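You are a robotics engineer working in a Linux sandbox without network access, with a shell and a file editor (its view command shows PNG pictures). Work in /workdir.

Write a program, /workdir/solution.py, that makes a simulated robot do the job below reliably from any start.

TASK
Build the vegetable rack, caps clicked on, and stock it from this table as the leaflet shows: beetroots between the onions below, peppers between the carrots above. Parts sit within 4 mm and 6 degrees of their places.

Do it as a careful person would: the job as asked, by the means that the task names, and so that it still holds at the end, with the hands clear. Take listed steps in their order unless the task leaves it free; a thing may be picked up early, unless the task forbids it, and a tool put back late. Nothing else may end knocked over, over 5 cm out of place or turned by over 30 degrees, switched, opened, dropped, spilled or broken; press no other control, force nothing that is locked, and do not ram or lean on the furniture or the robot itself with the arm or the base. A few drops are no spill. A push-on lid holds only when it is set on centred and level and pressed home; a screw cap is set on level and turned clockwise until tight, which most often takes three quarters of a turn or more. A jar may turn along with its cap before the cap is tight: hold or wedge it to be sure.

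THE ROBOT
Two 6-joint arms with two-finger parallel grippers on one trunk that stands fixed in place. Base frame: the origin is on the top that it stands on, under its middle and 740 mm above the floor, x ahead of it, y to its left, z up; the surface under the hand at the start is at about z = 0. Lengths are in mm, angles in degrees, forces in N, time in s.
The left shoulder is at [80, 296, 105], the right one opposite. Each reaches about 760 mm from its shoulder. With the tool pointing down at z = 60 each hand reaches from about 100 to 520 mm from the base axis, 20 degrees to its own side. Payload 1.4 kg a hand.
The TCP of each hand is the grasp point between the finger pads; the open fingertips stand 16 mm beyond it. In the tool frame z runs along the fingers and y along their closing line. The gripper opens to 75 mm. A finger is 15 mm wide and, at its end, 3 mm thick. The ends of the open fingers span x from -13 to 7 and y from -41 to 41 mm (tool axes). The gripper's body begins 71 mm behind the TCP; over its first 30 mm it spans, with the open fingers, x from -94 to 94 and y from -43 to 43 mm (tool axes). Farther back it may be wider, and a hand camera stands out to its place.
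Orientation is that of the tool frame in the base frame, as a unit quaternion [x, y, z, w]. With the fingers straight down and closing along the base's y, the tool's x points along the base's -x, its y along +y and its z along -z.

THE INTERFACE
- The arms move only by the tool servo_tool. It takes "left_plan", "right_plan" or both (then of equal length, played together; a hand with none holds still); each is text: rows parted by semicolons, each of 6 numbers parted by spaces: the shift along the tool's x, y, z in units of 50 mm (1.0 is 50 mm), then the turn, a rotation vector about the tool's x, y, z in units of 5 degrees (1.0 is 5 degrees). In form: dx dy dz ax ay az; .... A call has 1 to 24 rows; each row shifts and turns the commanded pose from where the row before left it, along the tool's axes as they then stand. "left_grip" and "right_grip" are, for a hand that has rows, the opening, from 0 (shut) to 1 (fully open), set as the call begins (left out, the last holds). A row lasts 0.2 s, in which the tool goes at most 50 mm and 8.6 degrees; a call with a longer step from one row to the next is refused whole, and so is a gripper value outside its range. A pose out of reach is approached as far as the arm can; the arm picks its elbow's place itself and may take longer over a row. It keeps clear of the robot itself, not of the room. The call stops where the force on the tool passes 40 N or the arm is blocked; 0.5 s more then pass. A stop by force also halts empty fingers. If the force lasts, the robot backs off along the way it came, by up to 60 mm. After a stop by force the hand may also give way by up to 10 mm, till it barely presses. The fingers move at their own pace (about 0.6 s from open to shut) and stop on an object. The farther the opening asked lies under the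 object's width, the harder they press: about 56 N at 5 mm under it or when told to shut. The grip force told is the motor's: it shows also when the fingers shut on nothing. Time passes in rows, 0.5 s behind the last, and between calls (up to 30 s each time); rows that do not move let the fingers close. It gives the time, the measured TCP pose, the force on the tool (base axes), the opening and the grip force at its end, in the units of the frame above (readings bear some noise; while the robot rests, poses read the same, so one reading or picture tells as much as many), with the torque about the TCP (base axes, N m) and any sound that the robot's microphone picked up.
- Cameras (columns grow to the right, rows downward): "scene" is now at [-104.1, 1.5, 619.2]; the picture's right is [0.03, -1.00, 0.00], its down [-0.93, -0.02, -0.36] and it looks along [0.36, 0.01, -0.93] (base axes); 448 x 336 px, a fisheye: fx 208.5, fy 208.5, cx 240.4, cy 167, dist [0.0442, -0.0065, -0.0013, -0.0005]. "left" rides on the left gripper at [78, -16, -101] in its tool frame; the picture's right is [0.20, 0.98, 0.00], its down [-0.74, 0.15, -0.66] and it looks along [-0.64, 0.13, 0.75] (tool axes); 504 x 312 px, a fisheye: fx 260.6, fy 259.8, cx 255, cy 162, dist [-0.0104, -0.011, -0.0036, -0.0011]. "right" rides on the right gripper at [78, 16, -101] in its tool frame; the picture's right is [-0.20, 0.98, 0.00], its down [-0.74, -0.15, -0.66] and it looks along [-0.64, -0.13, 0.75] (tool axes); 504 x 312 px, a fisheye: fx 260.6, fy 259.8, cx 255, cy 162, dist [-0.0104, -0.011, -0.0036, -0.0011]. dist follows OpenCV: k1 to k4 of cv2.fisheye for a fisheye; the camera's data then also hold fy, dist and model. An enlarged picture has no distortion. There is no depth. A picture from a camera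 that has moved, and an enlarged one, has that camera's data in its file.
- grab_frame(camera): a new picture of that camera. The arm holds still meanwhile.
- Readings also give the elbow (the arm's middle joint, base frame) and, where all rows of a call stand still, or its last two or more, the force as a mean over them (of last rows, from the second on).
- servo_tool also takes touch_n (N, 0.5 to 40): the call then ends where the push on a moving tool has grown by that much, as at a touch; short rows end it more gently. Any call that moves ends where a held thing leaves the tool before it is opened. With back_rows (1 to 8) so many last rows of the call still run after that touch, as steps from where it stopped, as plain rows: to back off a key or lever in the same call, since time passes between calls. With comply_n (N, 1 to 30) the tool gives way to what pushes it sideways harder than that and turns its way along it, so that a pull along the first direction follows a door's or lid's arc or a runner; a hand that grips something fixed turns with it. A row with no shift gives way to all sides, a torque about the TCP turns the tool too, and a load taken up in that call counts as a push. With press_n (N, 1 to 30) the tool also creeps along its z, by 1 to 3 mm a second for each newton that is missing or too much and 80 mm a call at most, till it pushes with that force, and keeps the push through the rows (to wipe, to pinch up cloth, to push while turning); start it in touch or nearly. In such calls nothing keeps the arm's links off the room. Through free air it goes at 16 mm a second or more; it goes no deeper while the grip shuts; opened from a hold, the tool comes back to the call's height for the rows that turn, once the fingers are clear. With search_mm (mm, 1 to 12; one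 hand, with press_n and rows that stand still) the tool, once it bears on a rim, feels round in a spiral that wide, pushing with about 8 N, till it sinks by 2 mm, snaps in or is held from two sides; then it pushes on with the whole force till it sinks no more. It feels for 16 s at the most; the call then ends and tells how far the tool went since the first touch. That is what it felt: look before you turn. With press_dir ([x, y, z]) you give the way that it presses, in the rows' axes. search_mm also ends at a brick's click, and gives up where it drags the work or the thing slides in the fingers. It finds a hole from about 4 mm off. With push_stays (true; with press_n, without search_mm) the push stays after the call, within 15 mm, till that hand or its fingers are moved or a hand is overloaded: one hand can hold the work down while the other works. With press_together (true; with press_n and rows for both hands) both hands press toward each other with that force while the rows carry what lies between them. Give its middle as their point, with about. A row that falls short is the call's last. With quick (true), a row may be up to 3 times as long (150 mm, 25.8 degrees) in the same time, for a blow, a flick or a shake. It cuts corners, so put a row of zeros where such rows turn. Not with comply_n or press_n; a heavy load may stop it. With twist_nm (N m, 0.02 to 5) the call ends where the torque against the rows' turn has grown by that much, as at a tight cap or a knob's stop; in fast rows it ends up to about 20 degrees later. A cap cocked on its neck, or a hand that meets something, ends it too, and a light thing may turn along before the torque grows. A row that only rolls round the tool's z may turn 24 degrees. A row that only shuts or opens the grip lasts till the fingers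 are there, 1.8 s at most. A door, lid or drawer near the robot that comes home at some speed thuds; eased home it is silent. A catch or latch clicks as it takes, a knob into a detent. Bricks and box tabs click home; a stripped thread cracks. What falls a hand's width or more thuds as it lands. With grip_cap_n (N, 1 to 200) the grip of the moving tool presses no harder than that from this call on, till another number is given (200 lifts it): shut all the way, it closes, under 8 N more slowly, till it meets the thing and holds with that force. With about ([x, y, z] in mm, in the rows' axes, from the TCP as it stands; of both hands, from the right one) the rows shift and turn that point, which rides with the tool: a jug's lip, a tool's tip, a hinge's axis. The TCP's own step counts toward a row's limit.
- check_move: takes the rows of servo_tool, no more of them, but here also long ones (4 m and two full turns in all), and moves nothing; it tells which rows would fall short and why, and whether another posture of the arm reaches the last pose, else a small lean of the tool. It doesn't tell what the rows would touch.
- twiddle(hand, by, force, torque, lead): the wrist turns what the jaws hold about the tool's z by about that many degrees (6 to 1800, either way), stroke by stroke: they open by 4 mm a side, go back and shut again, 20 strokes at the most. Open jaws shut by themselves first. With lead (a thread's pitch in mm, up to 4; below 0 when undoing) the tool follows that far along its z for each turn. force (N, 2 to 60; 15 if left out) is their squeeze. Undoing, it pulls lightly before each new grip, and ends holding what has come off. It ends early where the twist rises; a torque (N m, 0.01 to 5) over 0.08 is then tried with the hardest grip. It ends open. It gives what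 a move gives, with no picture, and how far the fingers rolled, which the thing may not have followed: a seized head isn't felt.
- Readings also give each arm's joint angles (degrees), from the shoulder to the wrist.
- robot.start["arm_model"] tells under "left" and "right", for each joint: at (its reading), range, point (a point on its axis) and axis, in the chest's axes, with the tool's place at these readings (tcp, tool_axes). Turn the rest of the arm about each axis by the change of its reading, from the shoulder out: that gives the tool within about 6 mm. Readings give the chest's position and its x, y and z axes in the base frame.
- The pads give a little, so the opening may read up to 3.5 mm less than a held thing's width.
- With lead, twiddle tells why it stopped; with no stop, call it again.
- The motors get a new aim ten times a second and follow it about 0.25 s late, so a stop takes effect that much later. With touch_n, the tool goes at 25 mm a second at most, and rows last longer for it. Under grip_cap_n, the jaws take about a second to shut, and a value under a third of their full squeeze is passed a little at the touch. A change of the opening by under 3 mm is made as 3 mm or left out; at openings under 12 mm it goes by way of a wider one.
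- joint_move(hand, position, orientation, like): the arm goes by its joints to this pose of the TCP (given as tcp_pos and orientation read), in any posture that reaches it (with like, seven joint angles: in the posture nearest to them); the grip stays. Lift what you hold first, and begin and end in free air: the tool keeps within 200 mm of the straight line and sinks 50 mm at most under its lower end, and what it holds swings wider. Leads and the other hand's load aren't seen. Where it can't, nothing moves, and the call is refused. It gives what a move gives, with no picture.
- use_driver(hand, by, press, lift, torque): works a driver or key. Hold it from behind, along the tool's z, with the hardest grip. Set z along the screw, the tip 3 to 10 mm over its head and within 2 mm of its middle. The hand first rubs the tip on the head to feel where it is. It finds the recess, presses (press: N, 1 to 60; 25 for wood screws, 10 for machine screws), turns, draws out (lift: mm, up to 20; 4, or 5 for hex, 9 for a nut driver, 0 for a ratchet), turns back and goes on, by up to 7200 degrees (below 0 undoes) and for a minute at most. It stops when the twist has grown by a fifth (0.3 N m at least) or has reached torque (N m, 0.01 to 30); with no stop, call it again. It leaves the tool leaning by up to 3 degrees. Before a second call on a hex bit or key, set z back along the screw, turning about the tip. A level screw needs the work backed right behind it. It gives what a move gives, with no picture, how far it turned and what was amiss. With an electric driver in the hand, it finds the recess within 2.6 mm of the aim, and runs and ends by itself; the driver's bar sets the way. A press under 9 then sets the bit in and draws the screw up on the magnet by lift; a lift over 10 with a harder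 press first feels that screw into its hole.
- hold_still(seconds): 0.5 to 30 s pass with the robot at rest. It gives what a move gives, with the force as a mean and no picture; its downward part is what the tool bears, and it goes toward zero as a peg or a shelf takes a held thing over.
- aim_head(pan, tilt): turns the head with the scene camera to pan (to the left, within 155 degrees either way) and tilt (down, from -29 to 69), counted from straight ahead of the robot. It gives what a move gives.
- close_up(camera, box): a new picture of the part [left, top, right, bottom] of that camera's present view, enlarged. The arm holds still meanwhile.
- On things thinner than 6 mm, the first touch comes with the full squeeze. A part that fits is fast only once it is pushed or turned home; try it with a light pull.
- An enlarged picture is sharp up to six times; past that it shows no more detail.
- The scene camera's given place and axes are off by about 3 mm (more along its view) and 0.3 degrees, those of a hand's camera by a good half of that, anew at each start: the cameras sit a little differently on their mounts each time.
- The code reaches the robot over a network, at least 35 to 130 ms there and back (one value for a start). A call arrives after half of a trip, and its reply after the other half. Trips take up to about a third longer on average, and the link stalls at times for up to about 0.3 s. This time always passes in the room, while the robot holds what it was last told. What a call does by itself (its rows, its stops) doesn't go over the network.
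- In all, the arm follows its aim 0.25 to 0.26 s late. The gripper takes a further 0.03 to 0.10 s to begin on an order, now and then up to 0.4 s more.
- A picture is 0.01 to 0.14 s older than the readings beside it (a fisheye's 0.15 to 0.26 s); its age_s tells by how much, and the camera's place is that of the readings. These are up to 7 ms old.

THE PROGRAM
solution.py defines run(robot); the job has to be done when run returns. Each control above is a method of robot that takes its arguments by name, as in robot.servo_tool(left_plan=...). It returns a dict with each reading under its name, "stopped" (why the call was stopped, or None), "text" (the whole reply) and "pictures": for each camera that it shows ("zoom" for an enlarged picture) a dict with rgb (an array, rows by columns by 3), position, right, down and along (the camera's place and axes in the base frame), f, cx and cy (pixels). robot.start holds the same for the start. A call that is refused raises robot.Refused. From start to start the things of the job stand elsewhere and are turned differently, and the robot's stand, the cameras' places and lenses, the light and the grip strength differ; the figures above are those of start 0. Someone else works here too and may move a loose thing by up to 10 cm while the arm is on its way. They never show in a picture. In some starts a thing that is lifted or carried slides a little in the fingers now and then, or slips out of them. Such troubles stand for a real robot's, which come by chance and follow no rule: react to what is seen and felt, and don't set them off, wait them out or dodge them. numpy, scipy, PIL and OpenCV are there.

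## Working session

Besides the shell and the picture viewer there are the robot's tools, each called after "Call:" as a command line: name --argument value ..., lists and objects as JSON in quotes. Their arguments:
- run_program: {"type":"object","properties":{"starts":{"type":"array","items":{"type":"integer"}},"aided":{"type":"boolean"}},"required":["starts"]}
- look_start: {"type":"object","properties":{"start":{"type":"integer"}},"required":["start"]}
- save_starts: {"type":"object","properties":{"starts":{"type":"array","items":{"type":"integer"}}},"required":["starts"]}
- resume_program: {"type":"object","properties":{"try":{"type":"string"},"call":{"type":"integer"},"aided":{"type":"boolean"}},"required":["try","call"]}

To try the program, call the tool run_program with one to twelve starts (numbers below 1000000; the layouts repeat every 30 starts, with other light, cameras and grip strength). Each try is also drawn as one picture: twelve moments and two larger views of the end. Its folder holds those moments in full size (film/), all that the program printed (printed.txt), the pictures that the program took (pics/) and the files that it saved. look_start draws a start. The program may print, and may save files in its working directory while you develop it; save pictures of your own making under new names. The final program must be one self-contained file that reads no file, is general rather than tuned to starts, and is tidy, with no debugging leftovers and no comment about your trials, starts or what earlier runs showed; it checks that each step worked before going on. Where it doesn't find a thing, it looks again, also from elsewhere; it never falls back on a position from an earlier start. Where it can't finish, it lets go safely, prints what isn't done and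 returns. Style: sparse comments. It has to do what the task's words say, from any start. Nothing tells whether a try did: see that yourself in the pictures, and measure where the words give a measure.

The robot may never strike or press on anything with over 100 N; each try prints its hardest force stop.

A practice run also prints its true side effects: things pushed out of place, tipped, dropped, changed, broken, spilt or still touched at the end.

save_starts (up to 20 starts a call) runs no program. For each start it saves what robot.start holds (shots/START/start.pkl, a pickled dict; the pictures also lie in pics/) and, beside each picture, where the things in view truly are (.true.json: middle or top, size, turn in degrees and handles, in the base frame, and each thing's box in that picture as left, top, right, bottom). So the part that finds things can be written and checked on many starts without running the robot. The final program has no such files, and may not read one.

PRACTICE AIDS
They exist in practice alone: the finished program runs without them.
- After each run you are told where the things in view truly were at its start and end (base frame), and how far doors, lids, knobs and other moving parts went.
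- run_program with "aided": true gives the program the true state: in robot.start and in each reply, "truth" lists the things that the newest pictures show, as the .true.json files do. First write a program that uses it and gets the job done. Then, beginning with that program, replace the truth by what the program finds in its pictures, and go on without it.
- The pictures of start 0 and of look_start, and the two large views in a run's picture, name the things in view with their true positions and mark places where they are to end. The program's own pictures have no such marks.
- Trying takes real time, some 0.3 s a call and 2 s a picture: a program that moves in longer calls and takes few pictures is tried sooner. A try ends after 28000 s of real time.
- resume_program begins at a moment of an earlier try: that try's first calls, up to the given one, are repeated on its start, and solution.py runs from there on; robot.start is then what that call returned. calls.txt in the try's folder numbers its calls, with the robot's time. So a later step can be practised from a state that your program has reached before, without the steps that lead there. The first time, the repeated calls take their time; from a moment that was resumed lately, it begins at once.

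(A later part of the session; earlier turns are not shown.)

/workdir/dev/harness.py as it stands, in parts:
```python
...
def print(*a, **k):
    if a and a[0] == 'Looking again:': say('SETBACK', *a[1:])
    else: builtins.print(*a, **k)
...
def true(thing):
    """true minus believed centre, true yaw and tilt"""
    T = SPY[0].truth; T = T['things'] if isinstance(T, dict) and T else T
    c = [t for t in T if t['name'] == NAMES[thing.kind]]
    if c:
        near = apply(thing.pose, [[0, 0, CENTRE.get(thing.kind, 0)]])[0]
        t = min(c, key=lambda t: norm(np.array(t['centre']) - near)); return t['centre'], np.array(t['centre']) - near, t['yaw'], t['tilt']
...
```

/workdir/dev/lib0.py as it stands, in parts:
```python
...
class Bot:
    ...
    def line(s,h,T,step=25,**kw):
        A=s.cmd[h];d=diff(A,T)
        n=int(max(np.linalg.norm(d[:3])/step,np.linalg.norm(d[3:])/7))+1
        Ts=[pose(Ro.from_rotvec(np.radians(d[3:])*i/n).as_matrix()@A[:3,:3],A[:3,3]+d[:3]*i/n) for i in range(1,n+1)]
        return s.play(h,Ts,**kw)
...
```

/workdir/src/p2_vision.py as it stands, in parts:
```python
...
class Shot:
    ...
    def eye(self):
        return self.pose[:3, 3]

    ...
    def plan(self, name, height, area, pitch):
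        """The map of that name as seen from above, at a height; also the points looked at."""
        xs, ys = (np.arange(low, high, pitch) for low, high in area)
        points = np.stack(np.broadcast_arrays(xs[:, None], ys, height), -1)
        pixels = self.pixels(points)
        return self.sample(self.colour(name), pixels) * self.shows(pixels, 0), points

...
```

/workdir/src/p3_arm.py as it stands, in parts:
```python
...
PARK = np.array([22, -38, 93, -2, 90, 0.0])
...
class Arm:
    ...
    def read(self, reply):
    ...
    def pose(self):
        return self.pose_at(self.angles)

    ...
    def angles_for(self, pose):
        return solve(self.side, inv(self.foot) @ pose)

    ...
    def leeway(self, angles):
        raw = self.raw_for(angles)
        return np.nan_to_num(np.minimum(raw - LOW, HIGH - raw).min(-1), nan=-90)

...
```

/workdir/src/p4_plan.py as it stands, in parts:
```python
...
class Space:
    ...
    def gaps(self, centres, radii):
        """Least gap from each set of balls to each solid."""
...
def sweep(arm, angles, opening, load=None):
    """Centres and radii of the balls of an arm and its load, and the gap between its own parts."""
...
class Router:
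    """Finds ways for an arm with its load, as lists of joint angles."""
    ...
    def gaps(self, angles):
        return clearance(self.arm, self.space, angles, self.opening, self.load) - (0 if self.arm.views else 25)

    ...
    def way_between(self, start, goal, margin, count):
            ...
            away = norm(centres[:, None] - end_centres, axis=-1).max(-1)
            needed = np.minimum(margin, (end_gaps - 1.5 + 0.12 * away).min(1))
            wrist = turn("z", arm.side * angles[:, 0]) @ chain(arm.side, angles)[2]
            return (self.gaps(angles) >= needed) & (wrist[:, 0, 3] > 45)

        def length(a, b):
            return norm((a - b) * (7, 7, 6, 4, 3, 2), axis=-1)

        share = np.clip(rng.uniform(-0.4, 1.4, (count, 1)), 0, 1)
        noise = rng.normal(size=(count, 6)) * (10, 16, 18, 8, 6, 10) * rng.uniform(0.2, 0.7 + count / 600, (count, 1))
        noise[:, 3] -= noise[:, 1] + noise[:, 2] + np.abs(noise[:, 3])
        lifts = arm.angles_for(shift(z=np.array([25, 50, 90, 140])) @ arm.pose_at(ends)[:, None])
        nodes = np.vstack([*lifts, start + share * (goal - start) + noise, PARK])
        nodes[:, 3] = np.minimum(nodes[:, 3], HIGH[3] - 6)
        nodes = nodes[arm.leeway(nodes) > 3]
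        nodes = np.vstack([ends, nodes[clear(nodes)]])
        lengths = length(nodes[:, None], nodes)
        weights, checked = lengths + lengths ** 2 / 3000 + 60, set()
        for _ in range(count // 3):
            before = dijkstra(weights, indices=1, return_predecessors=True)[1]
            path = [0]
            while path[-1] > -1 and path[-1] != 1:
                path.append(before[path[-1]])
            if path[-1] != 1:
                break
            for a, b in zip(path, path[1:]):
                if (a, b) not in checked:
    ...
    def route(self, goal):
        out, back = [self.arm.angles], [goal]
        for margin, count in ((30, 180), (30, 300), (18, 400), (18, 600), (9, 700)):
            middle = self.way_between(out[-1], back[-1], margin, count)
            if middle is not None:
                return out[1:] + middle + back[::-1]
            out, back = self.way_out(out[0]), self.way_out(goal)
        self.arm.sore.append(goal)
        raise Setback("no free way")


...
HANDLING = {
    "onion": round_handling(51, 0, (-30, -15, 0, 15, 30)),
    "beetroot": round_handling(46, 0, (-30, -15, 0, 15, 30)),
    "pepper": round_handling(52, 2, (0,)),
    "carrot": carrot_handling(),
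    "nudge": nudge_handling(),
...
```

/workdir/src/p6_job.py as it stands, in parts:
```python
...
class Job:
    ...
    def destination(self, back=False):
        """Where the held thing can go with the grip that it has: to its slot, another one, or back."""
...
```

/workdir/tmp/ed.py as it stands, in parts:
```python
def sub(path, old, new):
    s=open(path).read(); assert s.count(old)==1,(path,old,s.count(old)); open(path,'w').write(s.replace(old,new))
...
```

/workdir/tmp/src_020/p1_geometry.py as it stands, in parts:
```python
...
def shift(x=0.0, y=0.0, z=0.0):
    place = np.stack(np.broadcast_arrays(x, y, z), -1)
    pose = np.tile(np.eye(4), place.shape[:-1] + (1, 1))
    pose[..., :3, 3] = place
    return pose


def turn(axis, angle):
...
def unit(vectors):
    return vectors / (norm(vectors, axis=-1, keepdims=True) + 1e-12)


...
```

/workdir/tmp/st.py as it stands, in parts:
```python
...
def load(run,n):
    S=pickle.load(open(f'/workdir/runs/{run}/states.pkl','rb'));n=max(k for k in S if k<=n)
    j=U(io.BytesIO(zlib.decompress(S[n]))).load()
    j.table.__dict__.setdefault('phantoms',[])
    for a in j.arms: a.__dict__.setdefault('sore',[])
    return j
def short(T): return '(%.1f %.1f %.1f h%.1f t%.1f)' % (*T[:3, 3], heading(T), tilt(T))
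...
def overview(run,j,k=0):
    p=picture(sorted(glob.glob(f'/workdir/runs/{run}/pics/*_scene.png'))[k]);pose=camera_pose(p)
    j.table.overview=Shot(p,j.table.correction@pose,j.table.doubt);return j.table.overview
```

```bash
cd /workdir; cat tmp/st.py; cat > tmp/n1.py <<'EOF'
exec(open('/workdir/tmp/st.py').read())
run='023_start45'
j=load(run,863); overview(run,j,1)
t=j.table
for x in t.things: print(x.kind,short(x.pose))
carrot=[c for c in t.things if c.kind=='carrot' and abs(c.local[1,3])>10][0]
h=HANDLING['nudge']; slot=carrot.base
goal=slot.pose@turn('x',180*(carrot.local[2,2]<0)); way=unit(goal[:3,3]-carrot.place)
for arm in j.arms:
    space=t.space(arm,carrot)
    for g in h.grips:
        if (goal@g)[:3,0]@way<0.5: continue
        out=[]
        for base in (shift(*-7*way)@carrot.pose,goal):
            for z in (0,30,60):
                a=arm.angles_for(shift(z=z)@base@g)
                if np.isnan(a).any(): out.append('nan'); continue
                c,r,own=sweep(arm,a[None],68)
                out.append('L%.0f g%.1f o%.0f'%(arm.leeway(a),space.gaps(c,r).min(),own[0]))
        print(arm.name,'pitch %.0f'%np.degrees(np.arcsin(-(goal@g)[2,2])),np.round(arm.angles_for(goal@g)),out)
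EOF
python3 tmp/n1.py; python3 - <<'EOF'
import json,glob
for s in range(30):
    f=glob.glob('/workdir/shots/%d/**/*scene*.true.json'%s,recursive=True)
    if f:
        T=json.load(open(f[0])); T=T['things'] if isinstance(T,dict) else T
        print(s,[(t['centre'][:2],t['yaw']) for t in T if t['name']=='green basket'],end='; ')
EOF
```

```text
import sys,pickle,glob,io,zlib
for f in sorted(glob.glob('/workdir/src/p*.py')): exec(open(f).read())
np.set_printoptions(precision=1,suppress=True,linewidth=200)
class U(pickle.Unpickler):
    def persistent_load(s,i): return None if i in('robot','none') else globals()[i]
def load(run,n):
    S=pickle.load(open(f'/workdir/runs/{run}/states.pkl','rb'));n=max(k for k in S if k<=n)
    j=U(io.BytesIO(zlib.decompress(S[n]))).load()
    j.table.__dict__.setdefault('phantoms',[])
    for a in j.arms: a.__dict__.setdefault('sore',[])
    return j
def short(T): return '(%.1f %.1f %.1f h%.1f t%.1f)' % (*T[:3, 3], heading(T), tilt(T))
def pitch(T): return np.degrees(np.arcsin(-T[2, 2]))
def log(run): return {n:(name,kw,r,aims) for n,name,kw,r,aims in pickle.load(open(f'/workdir/runs/{run}/log.pkl','rb'))}
import json
from PIL import Image
def picture(path):
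    p=json.load(open(path[:-4]+'.json'));p['rgb']=np.array(Image.open(path).convert('RGB'));return p
def overview(run,j,k=0):
    p=picture(sorted(glob.glob(f'/workdir/runs/{run}/pics/*_scene.png'))[k]);pose=camera_pose(p)
    j.table.overview=Shot(p,j.table.correction@pose,j.table.doubt);return j.table.overview
green (237.2 -297.0 -0.0 h102.2 t0.0)
holder (418.8 148.2 0.0 h177.3 t0.0)
yellow (239.0 -296.3 126.2 h102.1 t0.1)
onion (222.0 -376.4 29.0 h0.2 t0.2)
onion (285.7 -360.1 29.0 h0.2 t0.1)
onion (255.8 -218.8 28.9 h0.0 t0.1)
onion (189.8 -232.8 28.9 h0.0 t0.2)
beetroot (271.6 -290.2 27.0 h0.0 t0.1)
beetroot (202.7 -302.9 27.0 h0.0 t0.1)
post (215.2 -431.2 12.0 h102.2 t0.0)
post (312.9 -410.0 12.0 h102.2 t0.0)
post (259.2 -162.7 11.9 h102.2 t0.0)
post (161.5 -183.9 11.9 h102.2 t0.0)
cap (261.7 -162.2 189.7 h102.1 t0.1)
cap (163.9 -183.0 189.9 h102.1 t0.1)
cap (314.5 -409.6 189.6 h102.1 t0.1)
cap (216.7 -430.5 189.8 h102.1 t0.1)
carrot (225.8 -300.4 144.2 h101.9 t89.6)
carrot (289.0 -287.8 143.9 h116.8 t89.3)
pepper (155.2 -681.7 42.0 h0.0 t0.0)
pepper (270.8 -522.3 42.0 h0.0 t0.0)
left pitch 50 [ 83.  nan  nan  nan 129.  95.] ['nan', 'nan', 'nan', 'nan', 'nan', 'nan']
left pitch 55 [ 82.  nan  nan  nan 124.  94.] ['nan', 'nan', 'nan', 'nan', 'nan', 'nan']
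left pitch 60 [ 81.  nan  nan  nan 119.  92.] ['nan', 'nan', 'nan', 'nan', 'nan', 'nan']
left pitch 65 [ 79.  nan  nan  nan 114.  90.] ['nan', 'nan', 'nan', 'nan', 'nan', 'nan']
left pitch 70 [ 78.  nan  nan  nan 109.  89.] ['nan', 'nan', 'nan', 'nan', 'nan', 'nan']
left pitch 75 [ 76.  nan  nan  nan 104.  88.] ['nan', 'nan', 'nan', 'nan', 'nan', 'nan']
left pitch 80 [75. nan nan nan 99. 86.] ['nan', 'nan', 'nan', 'nan', 'nan', 'nan']
left pitch 85 [74. nan nan nan 94. 85.] ['nan', 'nan', 'nan', 'nan', 'nan', 'nan']
left pitch 90 [72. nan nan nan 89. 83.] ['nan', 'nan', 'nan', 'nan', 'nan', 'nan']
right pitch 50 [ -5. -57. 132.  66.  80. -13.] ['L35 g2.8 o42', 'L30 g17.7 o75', 'L25 g41.9 o103', 'L25 g5.7 o-27', 'L21 g27.3 o3', 'L17 g46.6 o48']
right pitch 55 [ -2. -52. 130.  68.  83. -11.] ['L32 g3.5 o55', 'L26 g18.2 o73', 'L21 g43.0 o107', 'L23 g5.7 o-28', 'L18 g30.0 o8', 'L14 g47.0 o59']
right pitch 60 [ -0. -47. 127.  71.  84. -10.] ['L28 g3.9 o51', 'L22 g18.5 o76', 'L17 g43.9 o115', 'L20 g5.6 o-25', 'L15 g32.2 o17', 'L10 g46.7 o62']
right pitch 65 [  1. -42. 125.  73.  86.  -9.] ['L25 g4.2 o52', 'L19 g18.5 o82', 'L13 g44.2 o113', 'L18 g5.6 o-19', 'L13 g34.1 o28', 'L7 g46.7 o57']
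right pitch 70 [  2. -37. 122.  76.  87.  -8.] ['L21 g3.5 o56', 'L15 g18.5 o91', 'L9 g43.8 o105', 'L15 g5.5 o-11', 'L10 g35.5 o38', 'L4 g46.5 o55']
right pitch 75 [  3. -33. 120.  78.  88.  -8.] ['L18 g2.0 o63', 'L12 g18.5 o91', 'L5 g43.3 o102', 'L13 g5.4 o-0', 'L7 g35.4 o33', 'L1 g45.6 o55']
right pitch 80 [  4. -28. 118.  81.  89.  -7.] ['L15 g0.4 o73', 'L8 g18.4 o86', 'L2 g41.3 o100', 'L10 g5.3 o12', 'L4 g35.3 o31', 'L-2 g44.6 o58']
right pitch 85 [  5. -23. 116.  83.  90.  -6.] ['L11 g-1.1 o78', 'L5 g18.3 o83', 'L-2 g34.4 o83', 'L8 g5.2 o18', 'L2 g35.2 o31', 'L-5 g43.7 o45']
right pitch 90 [  5. -19. 114.  86.  90.  -6.] ['L8 g-2.6 o73', 'L1 g17.8 o83', 'L-6 g27.5 o69', 'L5 g5.1 o15', 'L-1 g35.1 o33', 'L-8 g42.1 o34']
0 [([290.0, -85.0], -92.0)]; 1 [([232.0, 51.0], -98.0)]; 2 [([251.0, -343.0], -87.0)]; 3 [([271.0, -47.0], -80.0)]; 4 [([272.0, -332.0], -98.0)]; 5 [([237.0, 38.0], -83.0)]; 6 [([259.0, 55.0], -94.0)]; 7 [([166.0, -10.0], -86.0)]; 8 [([270.0, -269.0], -82.0)]; 9 [([233.0, -21.0], -83.0)]; 10 [([273.0, -337.0], -96.0)]; 11 [([232.0, 60.0], -93.0)]; 12 [([259.0, 45.0], -103.0)]; 13 [([274.0, -273.0], -89.0)]; 14 [([253.0, -250.0], -86.0)]; 15 [([255.0, -271.0], -78.0)]; 16 [([257.0, -62.0], -84.0)]; 17 [([231.0, -46.0], -88.0)]; 18 [([177.0, 62.0], -73.0)]; 19 [([283.0, 43.0], -91.0)]; 20 [([259.0, 39.0], -100.0)]; 21 [([275.0, -239.0], -88.0)]; 22 [([229.0, -49.0], -101.0)]; 23 [([212.0, -5.0], -173.0)]; 24 [([241.0, 77.0], -95.0)]; 25 [([210.0, 35.0], -177.0)]; 26 [([249.0, -264.0], -89.0)]; 27 [([259.0, -23.0], -84.0)]; 28 [([229.0, -61.0], -78.0)]; 29 [([262.0, 47.0], -86.0)]; 
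```

```bash
cd /workdir; for s in 45 55; do grep -E 'fit green cam448|TAKE|SETB' runs/023_start$s/log.txt | head -12 | cut -c1-140; echo; done; ls runs/023_start45 | grep -v jpg; grep -il 'moved\|someone' runs/0*/*.txt | head -20; head -c 1500 runs/023_start45/printed.txt
```

```text
[9 19s]    fit green cam448 m0.82 (255.9 -272.2 -3.5 h101.7 t0.1) moved [ 1.4 -1.9 -3.5 -0.1 -0.   0.4] sd [0.6 0.5 0.8 0.2 0.3 0.1]
[12 19s]    fit green cam448 m0.86 (255.0 -271.9 -0.0 h101.8 t0.0) moved [ 0.2  0.  -0.  -0.   0.   0. ] sd [0.4 0.4 0.1 0.  0.  0.1]
[30 50s]    fit green cam448 m0.82 (255.0 -271.8 -0.0 h101.8 t0.0) moved [-0.   0.1  0.  -0.  -0.   0. ] sd [0.4 0.4 0.1 0.  0.  0.1]
[33 56s]    fit green cam448 m0.86 (237.1 -296.0 -0.0 h102.0 t0.0) moved [-17.9 -24.1   0.   -0.   -0.    0.3] sd [0.5 0.5 0.1 0.  0.  0.1]
[50 90s]    fit green cam448 m0.86 (237.0 -296.3 -0.0 h102.1 t0.0) moved [-0.1 -0.3 -0.  -0.   0.   0. ] sd [0.4 0.4 0.1 0.  0.  0.1]
[61 110s]    fit green cam448 m0.85 (237.1 -296.3 -0.0 h102.1 t0.0) moved [ 0.1 -0.1 -0.   0.  -0.  -0. ] sd [0.4 0.4 0.1 0.  0.  0.1]
[67 119s] TAKE right onion (169.2 -518.3 29.0 h0.0 t0.0) -> (285.6 -360.6 29.0 h102.1 t0.0) slot cost 1.3 2.4 pitch 72 72 [-86   3 125  64  
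[84 167s]    fit green cam448 m0.87 (237.1 -296.3 -0.1 h102.1 t0.0) moved [-0.1  0.  -0.   0.  -0.   0. ] sd [0.4 0.4 0.1 0.  0.  0.1]
[93 177s] TAKE right onion (356.5 -614.0 29.0 h0.0 t0.0) -> (219.1 -374.8 28.9 h42.1 t0.0) slot cost 0.9 2.8 pitch 75 75 [ -44   21  102   4
[104 200s]    fit green cam448 m0.88 (237.0 -296.3 -0.1 h102.1 t0.0) moved [-0.  0. -0. -0.  0.  0.] sd [0.4 0.4 0.1 0.  0.  0.1]
[115 213s] TAKE right onion (266.8 -602.0 29.0 h0.0 t0.0) -> (255.0 -217.8 28.9 h-77.9 t0.0) slot cost 1.0 1.7 pitch 75 75 [-67  14 111  42 
[127 243s]    fit green cam448 m0.91 (237.3 -296.9 -0.1 h102.2 t0.0) moved [ 0.2 -0.7 -0.   0.  -0.   0.2] sd [0.4 0.4 0.1 0.  0.  0.1]

[9 19s]    fit green cam448 m0.84 (202.6 38.1 -4.2 h3.3 t0.1) moved [ 0.1 -0.8 -4.2 -0.  -0.1  0.3] sd [0.6 0.4 0.9 0.3 0.2 0.1]
[14 19s]    fit green cam448 m0.84 (203.7 39.1 0.0 h3.3 t0.0) moved [-0.4 -0.2  0.   0.  -0.   0. ] sd [0.4 0.4 0.1 0.  0.  0.1]
[26 35s]    fit green cam448 m0.82 (203.2 39.2 0.0 h3.4 t0.0) moved [-0.5  0.   0.   0.  -0.   0.1] sd [0.4 0.4 0.1 0.  0.  0.1]
[34 53s]    fit green cam448 m0.82 (203.6 39.0 0.0 h3.3 t0.0) moved [ 0.3 -0.1  0.   0.  -0.  -0.1] sd [0.4 0.4 0.1 0.  0.  0.1]
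[46 72s]    fit green cam448 m0.03 (203.4 39.6 0.0 h0.2 t0.0) moved [-0.1  0.6 -0.   0.   0.  -3. ] sd [0.7 0.5 0.1 0.  0.  0.2]
[47 72s] SETBACK the green basket is not where it was
[51 80s]    fit green cam448 m0.03 (201.4 35.2 0.0 h2.7 t0.0) moved [-2.2 -3.9 -0.   0.   0.  -0.5] sd [0.9 1.8 0.1 0.  0.  0.9]
[52 80s]    fit green cam448 m0.83 (224.7 -20.3 -0.0 h1.8 t0.0) moved [-1.3  1.  -0.   0.  -0.   0.4] sd [0.4 0.4 0.1 0.  0.  0.1]
[64 94s]    fit green cam448 m0.65 (224.3 -20.3 0.0 h1.8 t0.0) moved [-0.3 -0.   0.   0.   0.  -0. ] sd [0.4 0.4 0.1 0.  0.  0.1]
[70 112s]    fit green cam448 m0.69 (224.4 -20.4 0.0 h1.8 t0.0) moved [ 0.1 -0.   0.   0.  -0.   0. ] sd [0.4 0.4 0.1 0.  0.  0.1]
[80 123s]    fit green cam448 m0.80 (224.7 -20.3 0.0 h1.8 t0.0) moved [ 0.3  0.   0.   0.  -0.   0. ] sd [0.4 0.4 0.1 0.  0.  0.1]
[95 142s]    fit green cam448 m0.67 (224.4 -20.4 0.0 h1.8 t0.0) moved [-0.2 -0.  -0.   0.   0.  -0. ] sd [0.4 0.4 0.1 0.  0.  0.1]

cal.pkl
calls.txt
film
film.png
log.pkl
log.txt
pics
printed.txt
solution.py
states.pkl
runs/004_start6/printed.txt
runs/011_start0/printed.txt
runs/011_start2/printed.txt
runs/012_start0/printed.txt
runs/013_start0/printed.txt
runs/014_start0/printed.txt
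runs/015_start0/printed.txt
runs/016_start0/printed.txt
runs/017_start0/printed.txt
runs/017_start2/printed.txt
runs/018_start0/log.txt
runs/018_start2/log.txt
runs/019_start0/log.txt
runs/020_start0/log.txt
runs/020_start18/log.txt
runs/020_start2/log.txt
runs/020_start23/log.txt
runs/021_start0/log.txt
runs/021_start18/log.txt
runs/021_start2/log.txt
[717 1107s] SETBACK no free way
[773 1198s] SETBACK no free way
[863 1340s] SETBACK no way to move a pepper
[873 1340s] SETBACK no way to move a pepper
[883 1340s] SETBACK no way to move a pepper
[894 1340s] SETBACK no way to move a pepper
Not done: 2 x pepper
[904 1340s] END real 2327s
```

```bash
cd /workdir; cat dev/offline.py; cat tmp/ed.py; cat tmp/rt.py; for s in 30 32 45 51; do grep -B6 'no free way' runs/023_start$s/log.txt | cut -c1-170; echo; done
```

```text
import pickle,json,time,sys,glob
for f in sorted(glob.glob('/workdir/src/p*.py')): exec(open(f).read())
np.set_printoptions(precision=1,suppress=True,linewidth=170)
class R: pass
def pitch(T): return np.degrees(np.arcsin(-T[2, 2]))
def world(s):
    r=R();r.start=pickle.load(open(f'/workdir/shots/{s}/start.pkl','rb'));j=Job(r);T=j.table
    for a in j.arms:a.raw=PARK.copy();a.views=[0]*6
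    d={}
    for f in glob.glob(f'/workdir/shots/{s}/pics/000_*.true.json'):
        for t in json.load(open(f))['things']: d[(t['name'],tuple(t['centre']))]=t
    th=list(d.values());g=lambda n:[t for t in th if t['name']==n]
    P=lambda t,z=None:shift(*t['centre'][:2],t['centre'][2] if z is None else z)@turn('z',t['yaw'])
    T.green.pose=P(g('green basket')[0],0);T.yellow.pose=P(g('yellow basket')[0],0)
    p=np.array([t['centre'] for t in g('rack post')]);u=p[np.argmax(p[:,0])]-p[np.argmin(p[:,0])]
    T.holder.pose=shift(*p.mean(0)[:2],0)@turn('z',np.degrees(np.arctan2(u[1],u[0])))
    L=[Thing('post',P(t,6)) for t in g('rack post')]
    for k,n in (('onion','red onion'),('beetroot','beetroot'),('pepper','green pepper')):L+=[Thing(k,P(t)) for t in g(n)]
    L+=[Thing('carrot',P(t)@turn('y',90)) for t in g('carrot')]
    c=np.mean([t['centre'] for t in g('carrot')],0);rng=np.random.default_rng(s)
    v=np.mean([t.place for t in L if t.kind in('onion','beetroot','pepper')],0)
    T.tray=Thing('tray',shift(v[0]+10,v[1]-10,0))
    for o in ((-35,125),(35,125),(-35,-120),(20,-130)):
        for _ in range(100):
            q=c[:2]+o+rng.normal(size=2)*15
            if q[0]<515 and Space(sum([t.solids() for t in L+[T.green,T.yellow]],[])).gaps(np.array([[[*q,9]]]),[12]).min()>12:break
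        L.append(Thing('cap',shift(*q,0)))
    T.parts+=L
    ymin=min(t.place[1] for t in L)
    T.room=[solid(shift(z=-50),(2000,2000,50)),rod((0,0,0),(-170,0,600),55),solid(shift(830),(100,2000,2000)),solid(shift(y=ymin-180),(2000,100,2000)),
      solid(shift(570,c[1]-200,0)@turn('y',30)@shift(20,0,150),(20,230,150)),
      solid(shift(400,T.holder.place[1]+245,40),(280,200,40))]+T.tray.solids()[::-1]
    T.overview=R();T.overview.eye=np.array([-95,0,630.])
    return j
if __name__=='__main__':
  for s in map(int,sys.argv[1:]):
    j=world(s);T=j.table;t0=time.time();out=[];last=None
    for _ in range(40):
        if not T.open_slots():break
        slots=T.open_slots(T.open_slots()[0].kind)
        try: w=(slots[0].kind=='post' and not j.cleared and j.clearing()) or j.choose(slots)
        except Setback as e:
            out.append('\n  !!'+str(e));t=(T.loose(slots[0].kind) or [None])[0]
            if t is None:break
            t.base,t.local=slots[0],np.eye(4);continue
        k=w.thing.kind;x=''
        if k in WATCHED and w.slot.base:
            up=shift(z=HANDLING[k].drop);h=screening(w.arm,T.overview.eye,(up@w.place.tool)[None],HANDLING[k].loose,apply(up@w.place.pose,WATCHED[k])[None])[0]
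            if h>.2:x='h%.1f'%h
        w.thing.base=None;w.thing.pose=w.place.pose;w.thing.rest_on(w.slot if w.slot.base else None)
        if k in FITS and w.slot.base: w.thing.local=np.eye(4)
        if k=='carrot' and w.slot.base: x='s%.0f'%norm(w.thing.local[:3,3]);w.thing.local[:3,3]=0
        out.append(('|'+k[:3]+' ' if k!=last else '')+('' if w.slot.base else '*')+f'{w.arm.name[0]}{w.cost:.0f}p{pitch(w.pick.tool):.0f}{x}');last=k
    print(s,'%.0fs'%(time.time()-t0),T.green.place[:2],' '.join(out),flush=True)
def sub(path, old, new):
    s=open(path).read(); assert s.count(old)==1,(path,old,s.count(old)); open(path,'w').write(s.replace(old,new))
def between(path,a,b,new):
    s=open(path).read(); assert s.count(a)==1,(path,a,s.count(a)); i=s.index(a); j=s.index(b,i) if b else len(s); open(path,'w').write(s[:i]+new+s[j:])
G,V,A,P,T,J=['/workdir/src/'+n+'.py' for n in ('p1_geometry','p2_vision','p3_arm','p4_plan','p5_table','p6_job')]
exec(open('/workdir/tmp/st.py').read())
import time
for run,n in (('021_start5',252),('021_start9',271),('021_start25',315),('021_start2',445),('021_start18',268)):
    j=load(run,n); overview(run,j,1); arm=j.plan.arm
    for t in j.table.things:
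        if t.kind=='post': t.local=np.eye(4)
    slot,place=j.destination()
    goal=arm.angles_for(shift(z=HANDLING['yellow'].drop)@place.tool)
    for seed in range(3):
        t=time.time(); R=Router(arm,j.table.space(arm),arm.opening,np.random.default_rng(seed)); w=np.array(R.route(goal)); print(run,round(time.time()-t,1),R.gaps(w))
    print([short(arm.pose_at(a)@arm.grip) for a in w])
[679 959s]    slide z71 err [-2.4  1.2 -1.6  0.2  0.1 -0.2] F [0.2 1.8 1.5] open 34.4
[680 960s]    slide z50 err [-2.5  1.1 -1.   0.1 -0.2 -0.1] F [0.5 0.3 2.1] open 34.4
[682 963s]    settle err [-0.3  1.3 -1.1  0.1  0.   0.2] F [ 1.8 -0.4 -1.1]
[684 965s]    fingers 0 -> 2.9 55.8
[685 967s]    slide z89 err [ 0.2 -0.2  0.5 -0.1 -0.1  0.1] F [ 4.3  0.4 -2.3] open 2.9 part [ 0.3 -0.3  0.3]
[685 967s] SNAP 685
[685 967s] SETBACK no free way

[643 976s]    slide z37 err [ 0.7  1.7  1.9  0.3 -0.1  0.3] F [-2.5  2.2 -0.1] open 42.3
[644 978s]    slide z19 err [0.4 1.7 1.2 0.3 0.1 0.3] F [-4.4  2.5  0.3] open 42.3
[646 980s]    settle err [-0.1  1.1 -0.4 -0.   0.   0.1] F [-0.5 -0.2  1.4]
[648 983s]    fingers 0 -> 21.3 59.9
[649 985s]    slide z58 err [ 0.6  0.8 -3.9  0.2  0.3  0. ] F [ 0.1 -1.1 -2.5] open 21.3 part [ 0.5  0.9 -3.9]
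[649 985s] SNAP 649
[649 985s] SETBACK no free way

[712 1100s]    slide z37 err [-3.2  2.3 -0.1  0.   0.3  0. ] F [-4.6  6.  -0.5] open 42.5
[713 1102s]    slide z19 err [-1.1  0.4  2.5 -0.3 -0.2 -0.1] F [-6.   6.4 -1.3] open 42.5
[714 1103s]    settle err [-0.1  0.6  2.7 -0.4 -0.2  0. ] F [-3.6  4.6 -0.4]
[716 1105s]    fingers 0 -> 21.2 56.3
[717 1107s]    slide z62 err [-1.2  1.8 -5.   0.4  0.4 -0. ] F [-4.2  5.6 -3. ] open 21.2 part [-1.3  1.9 -5.1]
[717 1107s] SNAP 717
[717 1107s] SETBACK no free way
--
[769 1191s]    slide z39 err [-1.   0.8  1.1 -0.2  0.2 -0.1] F [-5.1  5.8 -0.5] open 46.3
[770 1193s]    slide z23 err [ 1.3  0.6  0.8 -0.1 -0.3  0.1] F [-4.9  6.3  0.2] open 46.3
[770 1193s]    settle err [ 1.3  0.6  0.8 -0.1 -0.3  0.1] F [-4.9  6.3  0.2]
[772 1196s]    fingers 0 -> 29.9 18.2
[773 1198s]    slide z69 err [ 1.9  1.7  1.4 -0.  -0.1  0. ] F [-6.4  6.3 -1.9] open 29.9 part [2.  1.7 1.4]
[773 1198s] SNAP 773
[773 1198s] SETBACK no free way

[882 1281s]    slide z68 err [-1.2  2.3  0.2  0.1  0.1 -0.1] F [ 0.1 -2.1  2.4] open 68.0
[883 1283s]    slide z49 err [-1.   1.1  0.3  0.2  0.1 -0.1] F [-0.4 -0.5  1.6] open 68.0
[883 1283s]    settle err [-1.   1.1  0.3  0.2  0.1 -0.1] F [-0.4 -0.5  1.6]
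[885 1285s]    fingers 0 -> 47.6 21.0
[886 1288s]    slide z92 err [-0.9  1.4 -0.1 -0.1  0.   0. ] F [ 1.6 -1.7 -2.4] open 47.6 part [-0.9  1.4 -0.1]
[886 1288s] SNAP 886
[886 1288s] SETBACK no free way
```

```bash
cd /workdir; cat > tmp/rt.py <<'EOF'
exec(open('/workdir/tmp/st.py').read())
import time
_wb=Router.way_between
def wb(s,a,b,m,c):
    t=time.time(); r=_wb(s,a,b,m,c); print('[%d %d %s %.1f]'%(m,c,'ok' if r is not None else 'X',time.time()-t),end=''); return r
Router.way_between=wb
for run,n in (('023_start30',685),('023_start32',649),('023_start45',717),('023_start45',773),('023_start51',886),('021_start5',252),('021_start9',271),('021_start25',315),('021_start2',445),('021_start18',268)):
    j=load(run,n-(run>'023')*0); overview(run,j,1); arm=j.plan.arm
    if run<'023':
        for t in j.table.things:
            if t.kind=='post': t.local=np.eye(4)
    slot,place=j.destination()
    goal=arm.angles_for(shift(z=HANDLING[arm.held.kind].drop)@place.tool)
    print(run,n,arm.held.kind,arm.angles,goal)
    for seed in range(int(sys.argv[1])):
        t=time.time(); R=Router(arm,j.table.space(arm),arm.opening,np.random.default_rng(seed))
        try: w=np.array(R.route(goal)); print(round(time.time()-t,1),R.gaps(np.vstack([arm.angles,w])))
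        except Setback: print('FAIL',R.gaps(np.array([arm.angles,goal])))
EOF
OMP_NUM_THREADS=1 python3 tmp/rt.py 2
```

```text
023_start30 685 yellow [ 11.   28.3  77.3  74.8  64.3 -76.1] [ 51.5   9.6  72.9  77.3 104.5  47.7]
[30 180 X 0.8][30 300 X 1.0][18 400 X 1.5][18 600 X 2.1][9 700 X 2.2]FAIL [40.1  9.8]
[30 180 X 0.6][30 300 X 1.1][18 400 X 1.3][18 600 X 1.9][9 700 X 2.1]FAIL [40.1  9.8]
023_start32 649 cap [-36.6  26.3  94.6  26.7  68.1 -30.2] [ 15.3 -43.1 109.9  77.5  72.7 -21.7]
[30 180 X 0.3][30 300 X 0.4][18 400 ok 0.3]1.3 [11.3 14.7 19.4 23.8 29.7 36.9 45.1 39.4 23.6 12.1]
[30 180 X 0.2][30 300 ok 0.3]0.8 [11.3 14.7 18.9 24.1 27.1 35.  41.3 39.5 23.5 12.1]
023_start45 717 cap [45.2 56.5 43.9 40.5 86.2 -3. ] [ 83.8  36.5  34.9  74.6 111.4  29.7]
[30 180 X 0.2][30 300 X 0.4][18 400 X 0.6][18 600 X 0.9][9 700 X 1.1]FAIL [32.8  8.1]
[30 180 X 0.2][30 300 X 0.4][18 400 X 0.6][18 600 X 1.0][9 700 ok 1.1]3.6 [32.8 35.2 41.1 29.2 18.6  8.1]
023_start45 773 carrot [ 49.   58.8  38.5  44.9  61.7 -30.7] [74.5 48.2 28.  58.9 89.   0.6]
[30 180 X 0.2][30 300 X 0.5][18 400 X 0.6][18 600 ok 0.6]2.3 [30.9 33.3 34.9 23.3 16.4 17.4 22.4 19.8 13.   3.7]
[30 180 X 0.2][30 300 X 0.4][18 400 X 0.6][18 600 X 0.9][9 700 X 1.2]FAIL [30.9  3.7]
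023_start51 886 pepper [-42.5 -14.7 127.2  38.4  88.9  -2.5] [ -1.5 -23.6 102.5  75.9  73.6 -30.2]
[30 180 X 0.2][30 300 X 0.4][18 400 X 0.5][18 600 X 0.9][9 700 ok 1.0]3.2 [24.8 38.2 55.8 35.3]
[30 180 X 0.2][30 300 X 0.5][18 400 X 0.6][18 600 X 1.0][9 700 X 1.2]FAIL [24.8 35.3]
021_start5 252 yellow [-19.5   8.  105.8  42.7  71.3 -24. ] [ 39.   10.9  71.2  79.2  65.1 -38.8]
[30 180 X 0.7][30 300 ok 0.1]1.1 [38.8 44.7 56.3 39.2 25.  14.  12.5 12.   8.8]
[30 180 X 0.6][30 300 ok 0.2]1.0 [38.8 52.1 43.2 22.6 13.7 13.2 12.7  8.8]
021_start9 271 yellow [ -7.5   3.5 112.2  36.6  80.2  -4.5] [ 44.8  20.9  58.9  78.9  67.2 -32.2]
[30 180 X 0.6][30 300 ok 0.6]1.5 [38.4 32.6 61.7 32.  21.3 10.8 12.  12.8  8.9]
[30 180 X 0.6][30 300 ok 0.2]1.1 [38.4 52.  57.6 28.7 19.9 13.8 12.5 12.3  8.9]
021_start25 315 yellow [  6.6 -10.9 123.5  64.1 120.1  93.6] [ 43.4  20.2  60.8  76.2  69.1 -27.6]
[30 180 X 0.7][30 300 X 0.9][18 400 ok 0.5]2.6 [39.5 55.4 47.5 18.4 16.6 11.8 12.9  8.8]
[30 180 X 0.8][30 300 ok 1.0]2.1 [39.5 72.9 69.8 40.6 26.2 12.4 11.9 12.5  8.8]
021_start2 445 yellow [ 20.1  29.1  78.4  62.7  55.8 -60.8] [-51.6 -10.9  94.3  79.2  59.8 -48.2]
[30 180 X 0.7][30 300 X 1.1][18 400 X 1.7][18 600 ok 1.3]6.0 [22.5 32.3 40.9 47.  49.2 21.2 14.  11.9 12.4  8.6]
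[30 180 X 0.7][30 300 X 1.0][18 400 ok 0.8]3.3 [22.5 31.  40.3 38.9 38.3 17.7 10.6 12.  12.3  8.6]
021_start18 268 yellow [-31.6  -0.8 114.8  48.2  73.3 -27.2] [ 41.8  -2.8  86.2  77.7  72.1 -26.5]
[30 180 X 0.7][30 300 X 1.1][18 400 ok 0.6]3.0 [39.1 21.6 37.8 15.2 13.  12.7  9.6]
[30 180 X 0.7][30 300 ok 0.3]1.3 [39.1 78.7 45.  26.6 14.4 12.1 13.   9.6]
```

```bash
cd /workdir; cp -r src src_bak_1430; python3 - <<'EOF'
exec(open('tmp/ed.py').read())
sub(P,'''        share = np.clip(rng.uniform(-0.4, 1.4, (count, 1)), 0, 1)
''','''        line = start + np.clip(rng.uniform(-0.4, 1.4, (count, 1)), 0, 1) * (goal - start)
        line[:, 1:] += rng.uniform(size=(count, 1)) ** 3 * (PARK - line)[:, 1:]
''')
sub(P,"start + share * (goal - start) + noise, PARK])","line + noise, PARK])")
EOF
OMP_NUM_THREADS=1 python3 tmp/rt.py 3
```

```text
023_start30 685 yellow [ 11.   28.3  77.3  74.8  64.3 -76.1] [ 51.5   9.6  72.9  77.3 104.5  47.7]
[30 180 X 0.8][30 300 X 0.8][18 400 X 1.1][18 600 X 1.8][9 700 X 2.0]FAIL [40.1  9.8]
[30 180 X 0.5][30 300 X 0.8][18 400 X 1.1][18 600 X 1.9][9 700 X 2.1]FAIL [40.1  9.8]
[30 180 X 0.6][30 300 X 0.9][18 400 X 1.2][18 600 X 1.8][9 700 ok 1.4]7.0 [40.1 15.1 59.6 20.6 13.9 12.7 12.7  9.8]
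023_start32 649 cap [-36.6  26.3  94.6  26.7  68.1 -30.2] [ 15.3 -43.1 109.9  77.5  72.7 -21.7]
[30 180 X 0.3][30 300 ok 0.5]1.0 [11.3 14.7 20.5 23.8 33.  37.7 54.4 39.6 23.7 12.1]
[30 180 X 0.3][30 300 ok 0.3]0.8 [11.3 14.8 19.4 23.1 27.7 33.7 61.9 39.5 23.5 12.1]
[30 180 X 0.3][30 300 X 0.5][18 400 X 0.7][18 600 ok 0.8]2.9 [11.3 14.8 19.3 25.1 31.4 33.5 69.  39.6 23.6 12.1]
023_start45 717 cap [45.2 56.5 43.9 40.5 86.2 -3. ] [ 83.8  36.5  34.9  74.6 111.4  29.7]
[30 180 X 0.3][30 300 X 0.5][18 400 X 0.7][18 600 ok 0.8]2.5 [32.8 42.9 35.9 29.5 18.7  8.1]
[30 180 X 0.3][30 300 ok 0.5]0.8 [32.8 68.8 45.2 29.9 18.   8.1]
[30 180 X 0.3][30 300 X 0.6][18 400 ok 0.8]1.8 [32.8 45.3 30.2 17.9  8.1]
023_start45 773 carrot [ 49.   58.8  38.5  44.9  61.7 -30.7] [74.5 48.2 28.  58.9 89.   0.6]
[30 180 X 0.3][30 300 X 0.6][18 400 ok 0.6]2.0 [30.9 30.9 43.  24.3 22.1 20.6 19.4 19.3 12.6  3.7]
[30 180 X 0.3][30 300 X 0.7][18 400 X 0.7][18 600 X 1.3][9 700 ok 0.5]4.4 [30.9 28.7 43.2 28.7 24.2 20.2 22.1 19.5 14.3  3.7]
[30 180 X 0.3][30 300 X 0.6][18 400 X 0.8][18 600 ok 0.5]2.8 [30.9 32.6 41.6 29.6 26.4 23.8 19.3 12.3  3.7]
023_start51 886 pepper [-42.5 -14.7 127.2  38.4  88.9  -2.5] [ -1.5 -23.6 102.5  75.9  73.6 -30.2]
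[30 180 X 0.3][30 300 X 0.5][18 400 X 0.7][18 600 ok 0.4]2.1 [24.8 42.8 69.9 35.3]
[30 180 X 0.3][30 300 X 0.6][18 400 ok 0.5]1.4 [24.8 40.8 40.  35.3]
[30 180 X 0.3][30 300 X 0.5][18 400 ok 0.3]1.2 [24.8 38.8 90.7 35.3]
021_start5 252 yellow [-19.5   8.  105.8  42.7  71.3 -24. ] [ 39.   10.9  71.2  79.2  65.1 -38.8]
[30 180 X 0.8][30 300 ok 0.5]1.6 [38.8 87.9 51.4 24.7 12.6 12.9 12.8  8.8]
[30 180 X 0.7][30 300 ok 0.3]1.4 [38.8 76.5 57.3 24.9 18.2 12.  12.   8.8]
[30 180 X 0.8][30 300 ok 0.5]1.7 [ 38.8 100.3  41.7  19.6  13.9  12.8  12.    8.8]
021_start9 271 yellow [ -7.5   3.5 112.2  36.6  80.2  -4.5] [ 44.8  20.9  58.9  78.9  67.2 -32.2]
[30 180 X 0.8][30 300 ok 0.2]1.4 [38.4 62.9 59.8 24.4 16.7 12.7 12.   8.9]
[30 180 X 0.8][30 300 ok 0.5]1.6 [ 38.4 101.3  37.3  23.2  11.7  12.7  12.7   8.9]
[30 180 X 0.8][30 300 ok 0.2]1.4 [38.4 70.6 43.5 19.7 12.3  9.9 12.4 11.9  8.9]
021_start25 315 yellow [  6.6 -10.9 123.5  64.1 120.1  93.6] [ 43.4  20.2  60.8  76.2  69.1 -27.6]
[30 180 X 0.8][30 300 ok 0.5]1.8 [39.5 66.9 41.7 30.1 17.3 11.6 11.8 12.   8.8]
[30 180 X 0.8][30 300 ok 0.2]1.5 [39.5 57.1 46.  41.6 16.2 11.3 12.3 13.4  8.8]
[30 180 X 0.8][30 300 ok 0.1]1.2 [39.5 78.7 45.7 24.5 15.7 12.4 12.5  8.8]
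021_start2 445 yellow [ 20.1  29.1  78.4  62.7  55.8 -60.8] [-51.6 -10.9  94.3  79.2  59.8 -48.2]
[30 180 X 0.7][30 300 ok 1.0]2.1 [22.5 30.9 67.8 66.6 46.1 22.8 14.3 12.  12.4  8.6]
[30 180 X 0.8][30 300 ok 0.9]2.1 [22.5 32.4 40.5 90.9 66.  24.  12.4 11.9 13.   8.6]
[30 180 X 0.7][30 300 ok 0.8]2.0 [22.5 28.6 34.  75.  80.8 48.5 31.6 14.5 11.6 12.7  8.6]
021_start18 268 yellow [-31.6  -0.8 114.8  48.2  73.3 -27.2] [ 41.8  -2.8  86.2  77.7  72.1 -26.5]
[30 180 X 0.8][30 300 ok 0.2]1.3 [39.1 57.3 50.8 23.7 14.6 13.1 12.4  9.6]
[30 180 X 0.9][30 300 ok 0.2]1.4 [39.1 81.2 38.9 44.4 19.6 16.5 12.7 12.4  9.6]
[30 180 X 0.8][30 300 ok 0.2]1.4 [39.1 55.4 48.7 22.6 14.5 12.5 12.6 12.4  9.6]
```

```bash
cd /workdir; python3 - <<'EOF'
exec(open('tmp/ed.py').read())
sub(P,"for _ in range(count // 3):","for _ in range(count * count // 700):")
sub(P,"((30, 180), (30, 300), (18, 400), (18, 600), (9, 700))","((30, 200), (30, 350), (18, 450), (18, 650), (9, 800), (6, 1000))")
EOF
sed -i "s/,('021_start5',252).*:$/):/" tmp/rt.py; OMP_NUM_THREADS=1 python3 tmp/rt.py 5 | cut -c1-200
```

```text
023_start30 685 yellow [ 11.   28.3  77.3  74.8  64.3 -76.1] [ 51.5   9.6  72.9  77.3 104.5  47.7]
[30 200 X 0.8][30 350 X 1.7][18 450 X 2.8][18 650 ok 5.2]11.6 [40.1 57.6 55.5 26.5 13.6 12.5 12.4  9.8]
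[30 200 X 0.6][30 350 ok 1.7]2.7 [40.1 61.5 35.1 46.1 25.3 14.6 12.  12.9  9.8]
[30 200 X 0.6][30 350 X 1.7][18 450 X 2.6][18 650 ok 3.6]9.3 [40.1 74.4 59.7 40.3 22.5 12.2 12.3  9.8]
[30 200 X 0.6][30 350 ok 1.5]2.3 [40.1 54.5 54.2 27.9 15.6 12.3 12.6  9.8]
[30 200 X 0.6][30 350 X 1.5][18 450 ok 1.8]4.4 [40.1 89.1 54.4 29.  17.9 11.9 12.8  9.8]
023_start32 649 cap [-36.6  26.3  94.6  26.7  68.1 -30.2] [ 15.3 -43.1 109.9  77.5  72.7 -21.7]
[30 200 X 0.3][30 350 ok 0.7]1.2 [11.3 14.6 18.2 22.6 27.2 31.4 63.3 39.4 23.6 12.1]
[30 200 X 0.3][30 350 ok 0.3]0.8 [11.3 14.5 18.5 23.2 31.2 33.6 57.7 39.8 23.6 12.1]
[30 200 X 0.3][30 350 ok 0.4]0.8 [11.3 14.6 18.6 22.1 27.3 33.9 48.  39.9 23.7 12.1]
[30 200 X 0.3][30 350 ok 0.4]0.9 [11.3 14.9 19.2 24.3 28.8 32.5 59.8 39.8 23.9 12.1]
[30 200 ok 0.2]0.2 [11.3 44.3 12.1]
023_start45 717 cap [45.2 56.5 43.9 40.5 86.2 -3. ] [ 83.8  36.5  34.9  74.6 111.4  29.7]
[30 200 X 0.2][30 350 ok 0.6]1.0 [32.8 66.9 45.8 29.2 18.2  8.1]
[30 200 X 0.3][30 350 X 0.8][18 450 ok 1.1]2.3 [32.8 30.6 47.5 29.7 20.3  8.1]
[30 200 X 0.2][30 350 ok 0.4]0.8 [32.8 70.5 49.3 30.9 18.7  8.1]
[30 200 X 0.2][30 350 ok 0.5]0.8 [32.8 56.9 38.1 28.5 18.   8.1]
[30 200 X 0.2][30 350 X 0.7][18 450 ok 0.8]1.9 [32.8 54.5 43.8 29.  19.   8.1]
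023_start45 773 carrot [ 49.   58.8  38.5  44.9  61.7 -30.7] [74.5 48.2 28.  58.9 89.   0.6]
[30 200 X 0.2][30 350 X 0.8][18 450 ok 0.6]2.0 [30.9 33.6 33.8 25.8 24.5 21.8 20.5 14.1  3.7]
[30 200 X 0.3][30 350 X 0.8][18 450 X 1.5][18 650 ok 2.6]5.6 [30.9 46.7 24.5 49.5 28.8 25.8 17.9 19.2 18.2 13.1  3.7]
[30 200 X 0.2][30 350 X 0.8][18 450 X 1.4][18 650 X 3.1][9 800 ok 3.6]9.7 [30.9 30.9 31.5 22.1 21.  20.7 19.4 14.   3.7]
[30 200 X 0.2][30 350 X 0.9][18 450 ok 0.8]2.3 [30.9 71.1 42.5 27.6 19.5 23.7 24.8 18.8  3.7]
[30 200 X 0.2][30 350 ok 0.5]0.9 [30.9 71.3 55.7 26.3 18.8 17.5 20.3 19.8 12.7  3.7]
023_start51 886 pepper [-42.5 -14.7 127.2  38.4  88.9  -2.5] [ -1.5 -23.6 102.5  75.9  73.6 -30.2]
[30 200 X 0.2][30 350 ok 0.5]0.8 [24.8 40.2 54.8 56.2 35.3]
[30 200 X 0.2][30 350 ok 0.6]0.9 [24.8 41.2 69.5 47.6 35.3]
[30 200 X 0.2][30 350 ok 0.5]0.8 [24.8 39.1 79.7 55.8 35.3]
[30 200 X 0.2][30 350 X 0.8][18 450 ok 0.5]1.5 [24.8 38.5 81.9 35.3]
[30 200 X 0.2][30 350 X 0.8][18 450 ok 0.9]2.0 [ 24.8  42.9 106.4  35.3]
```

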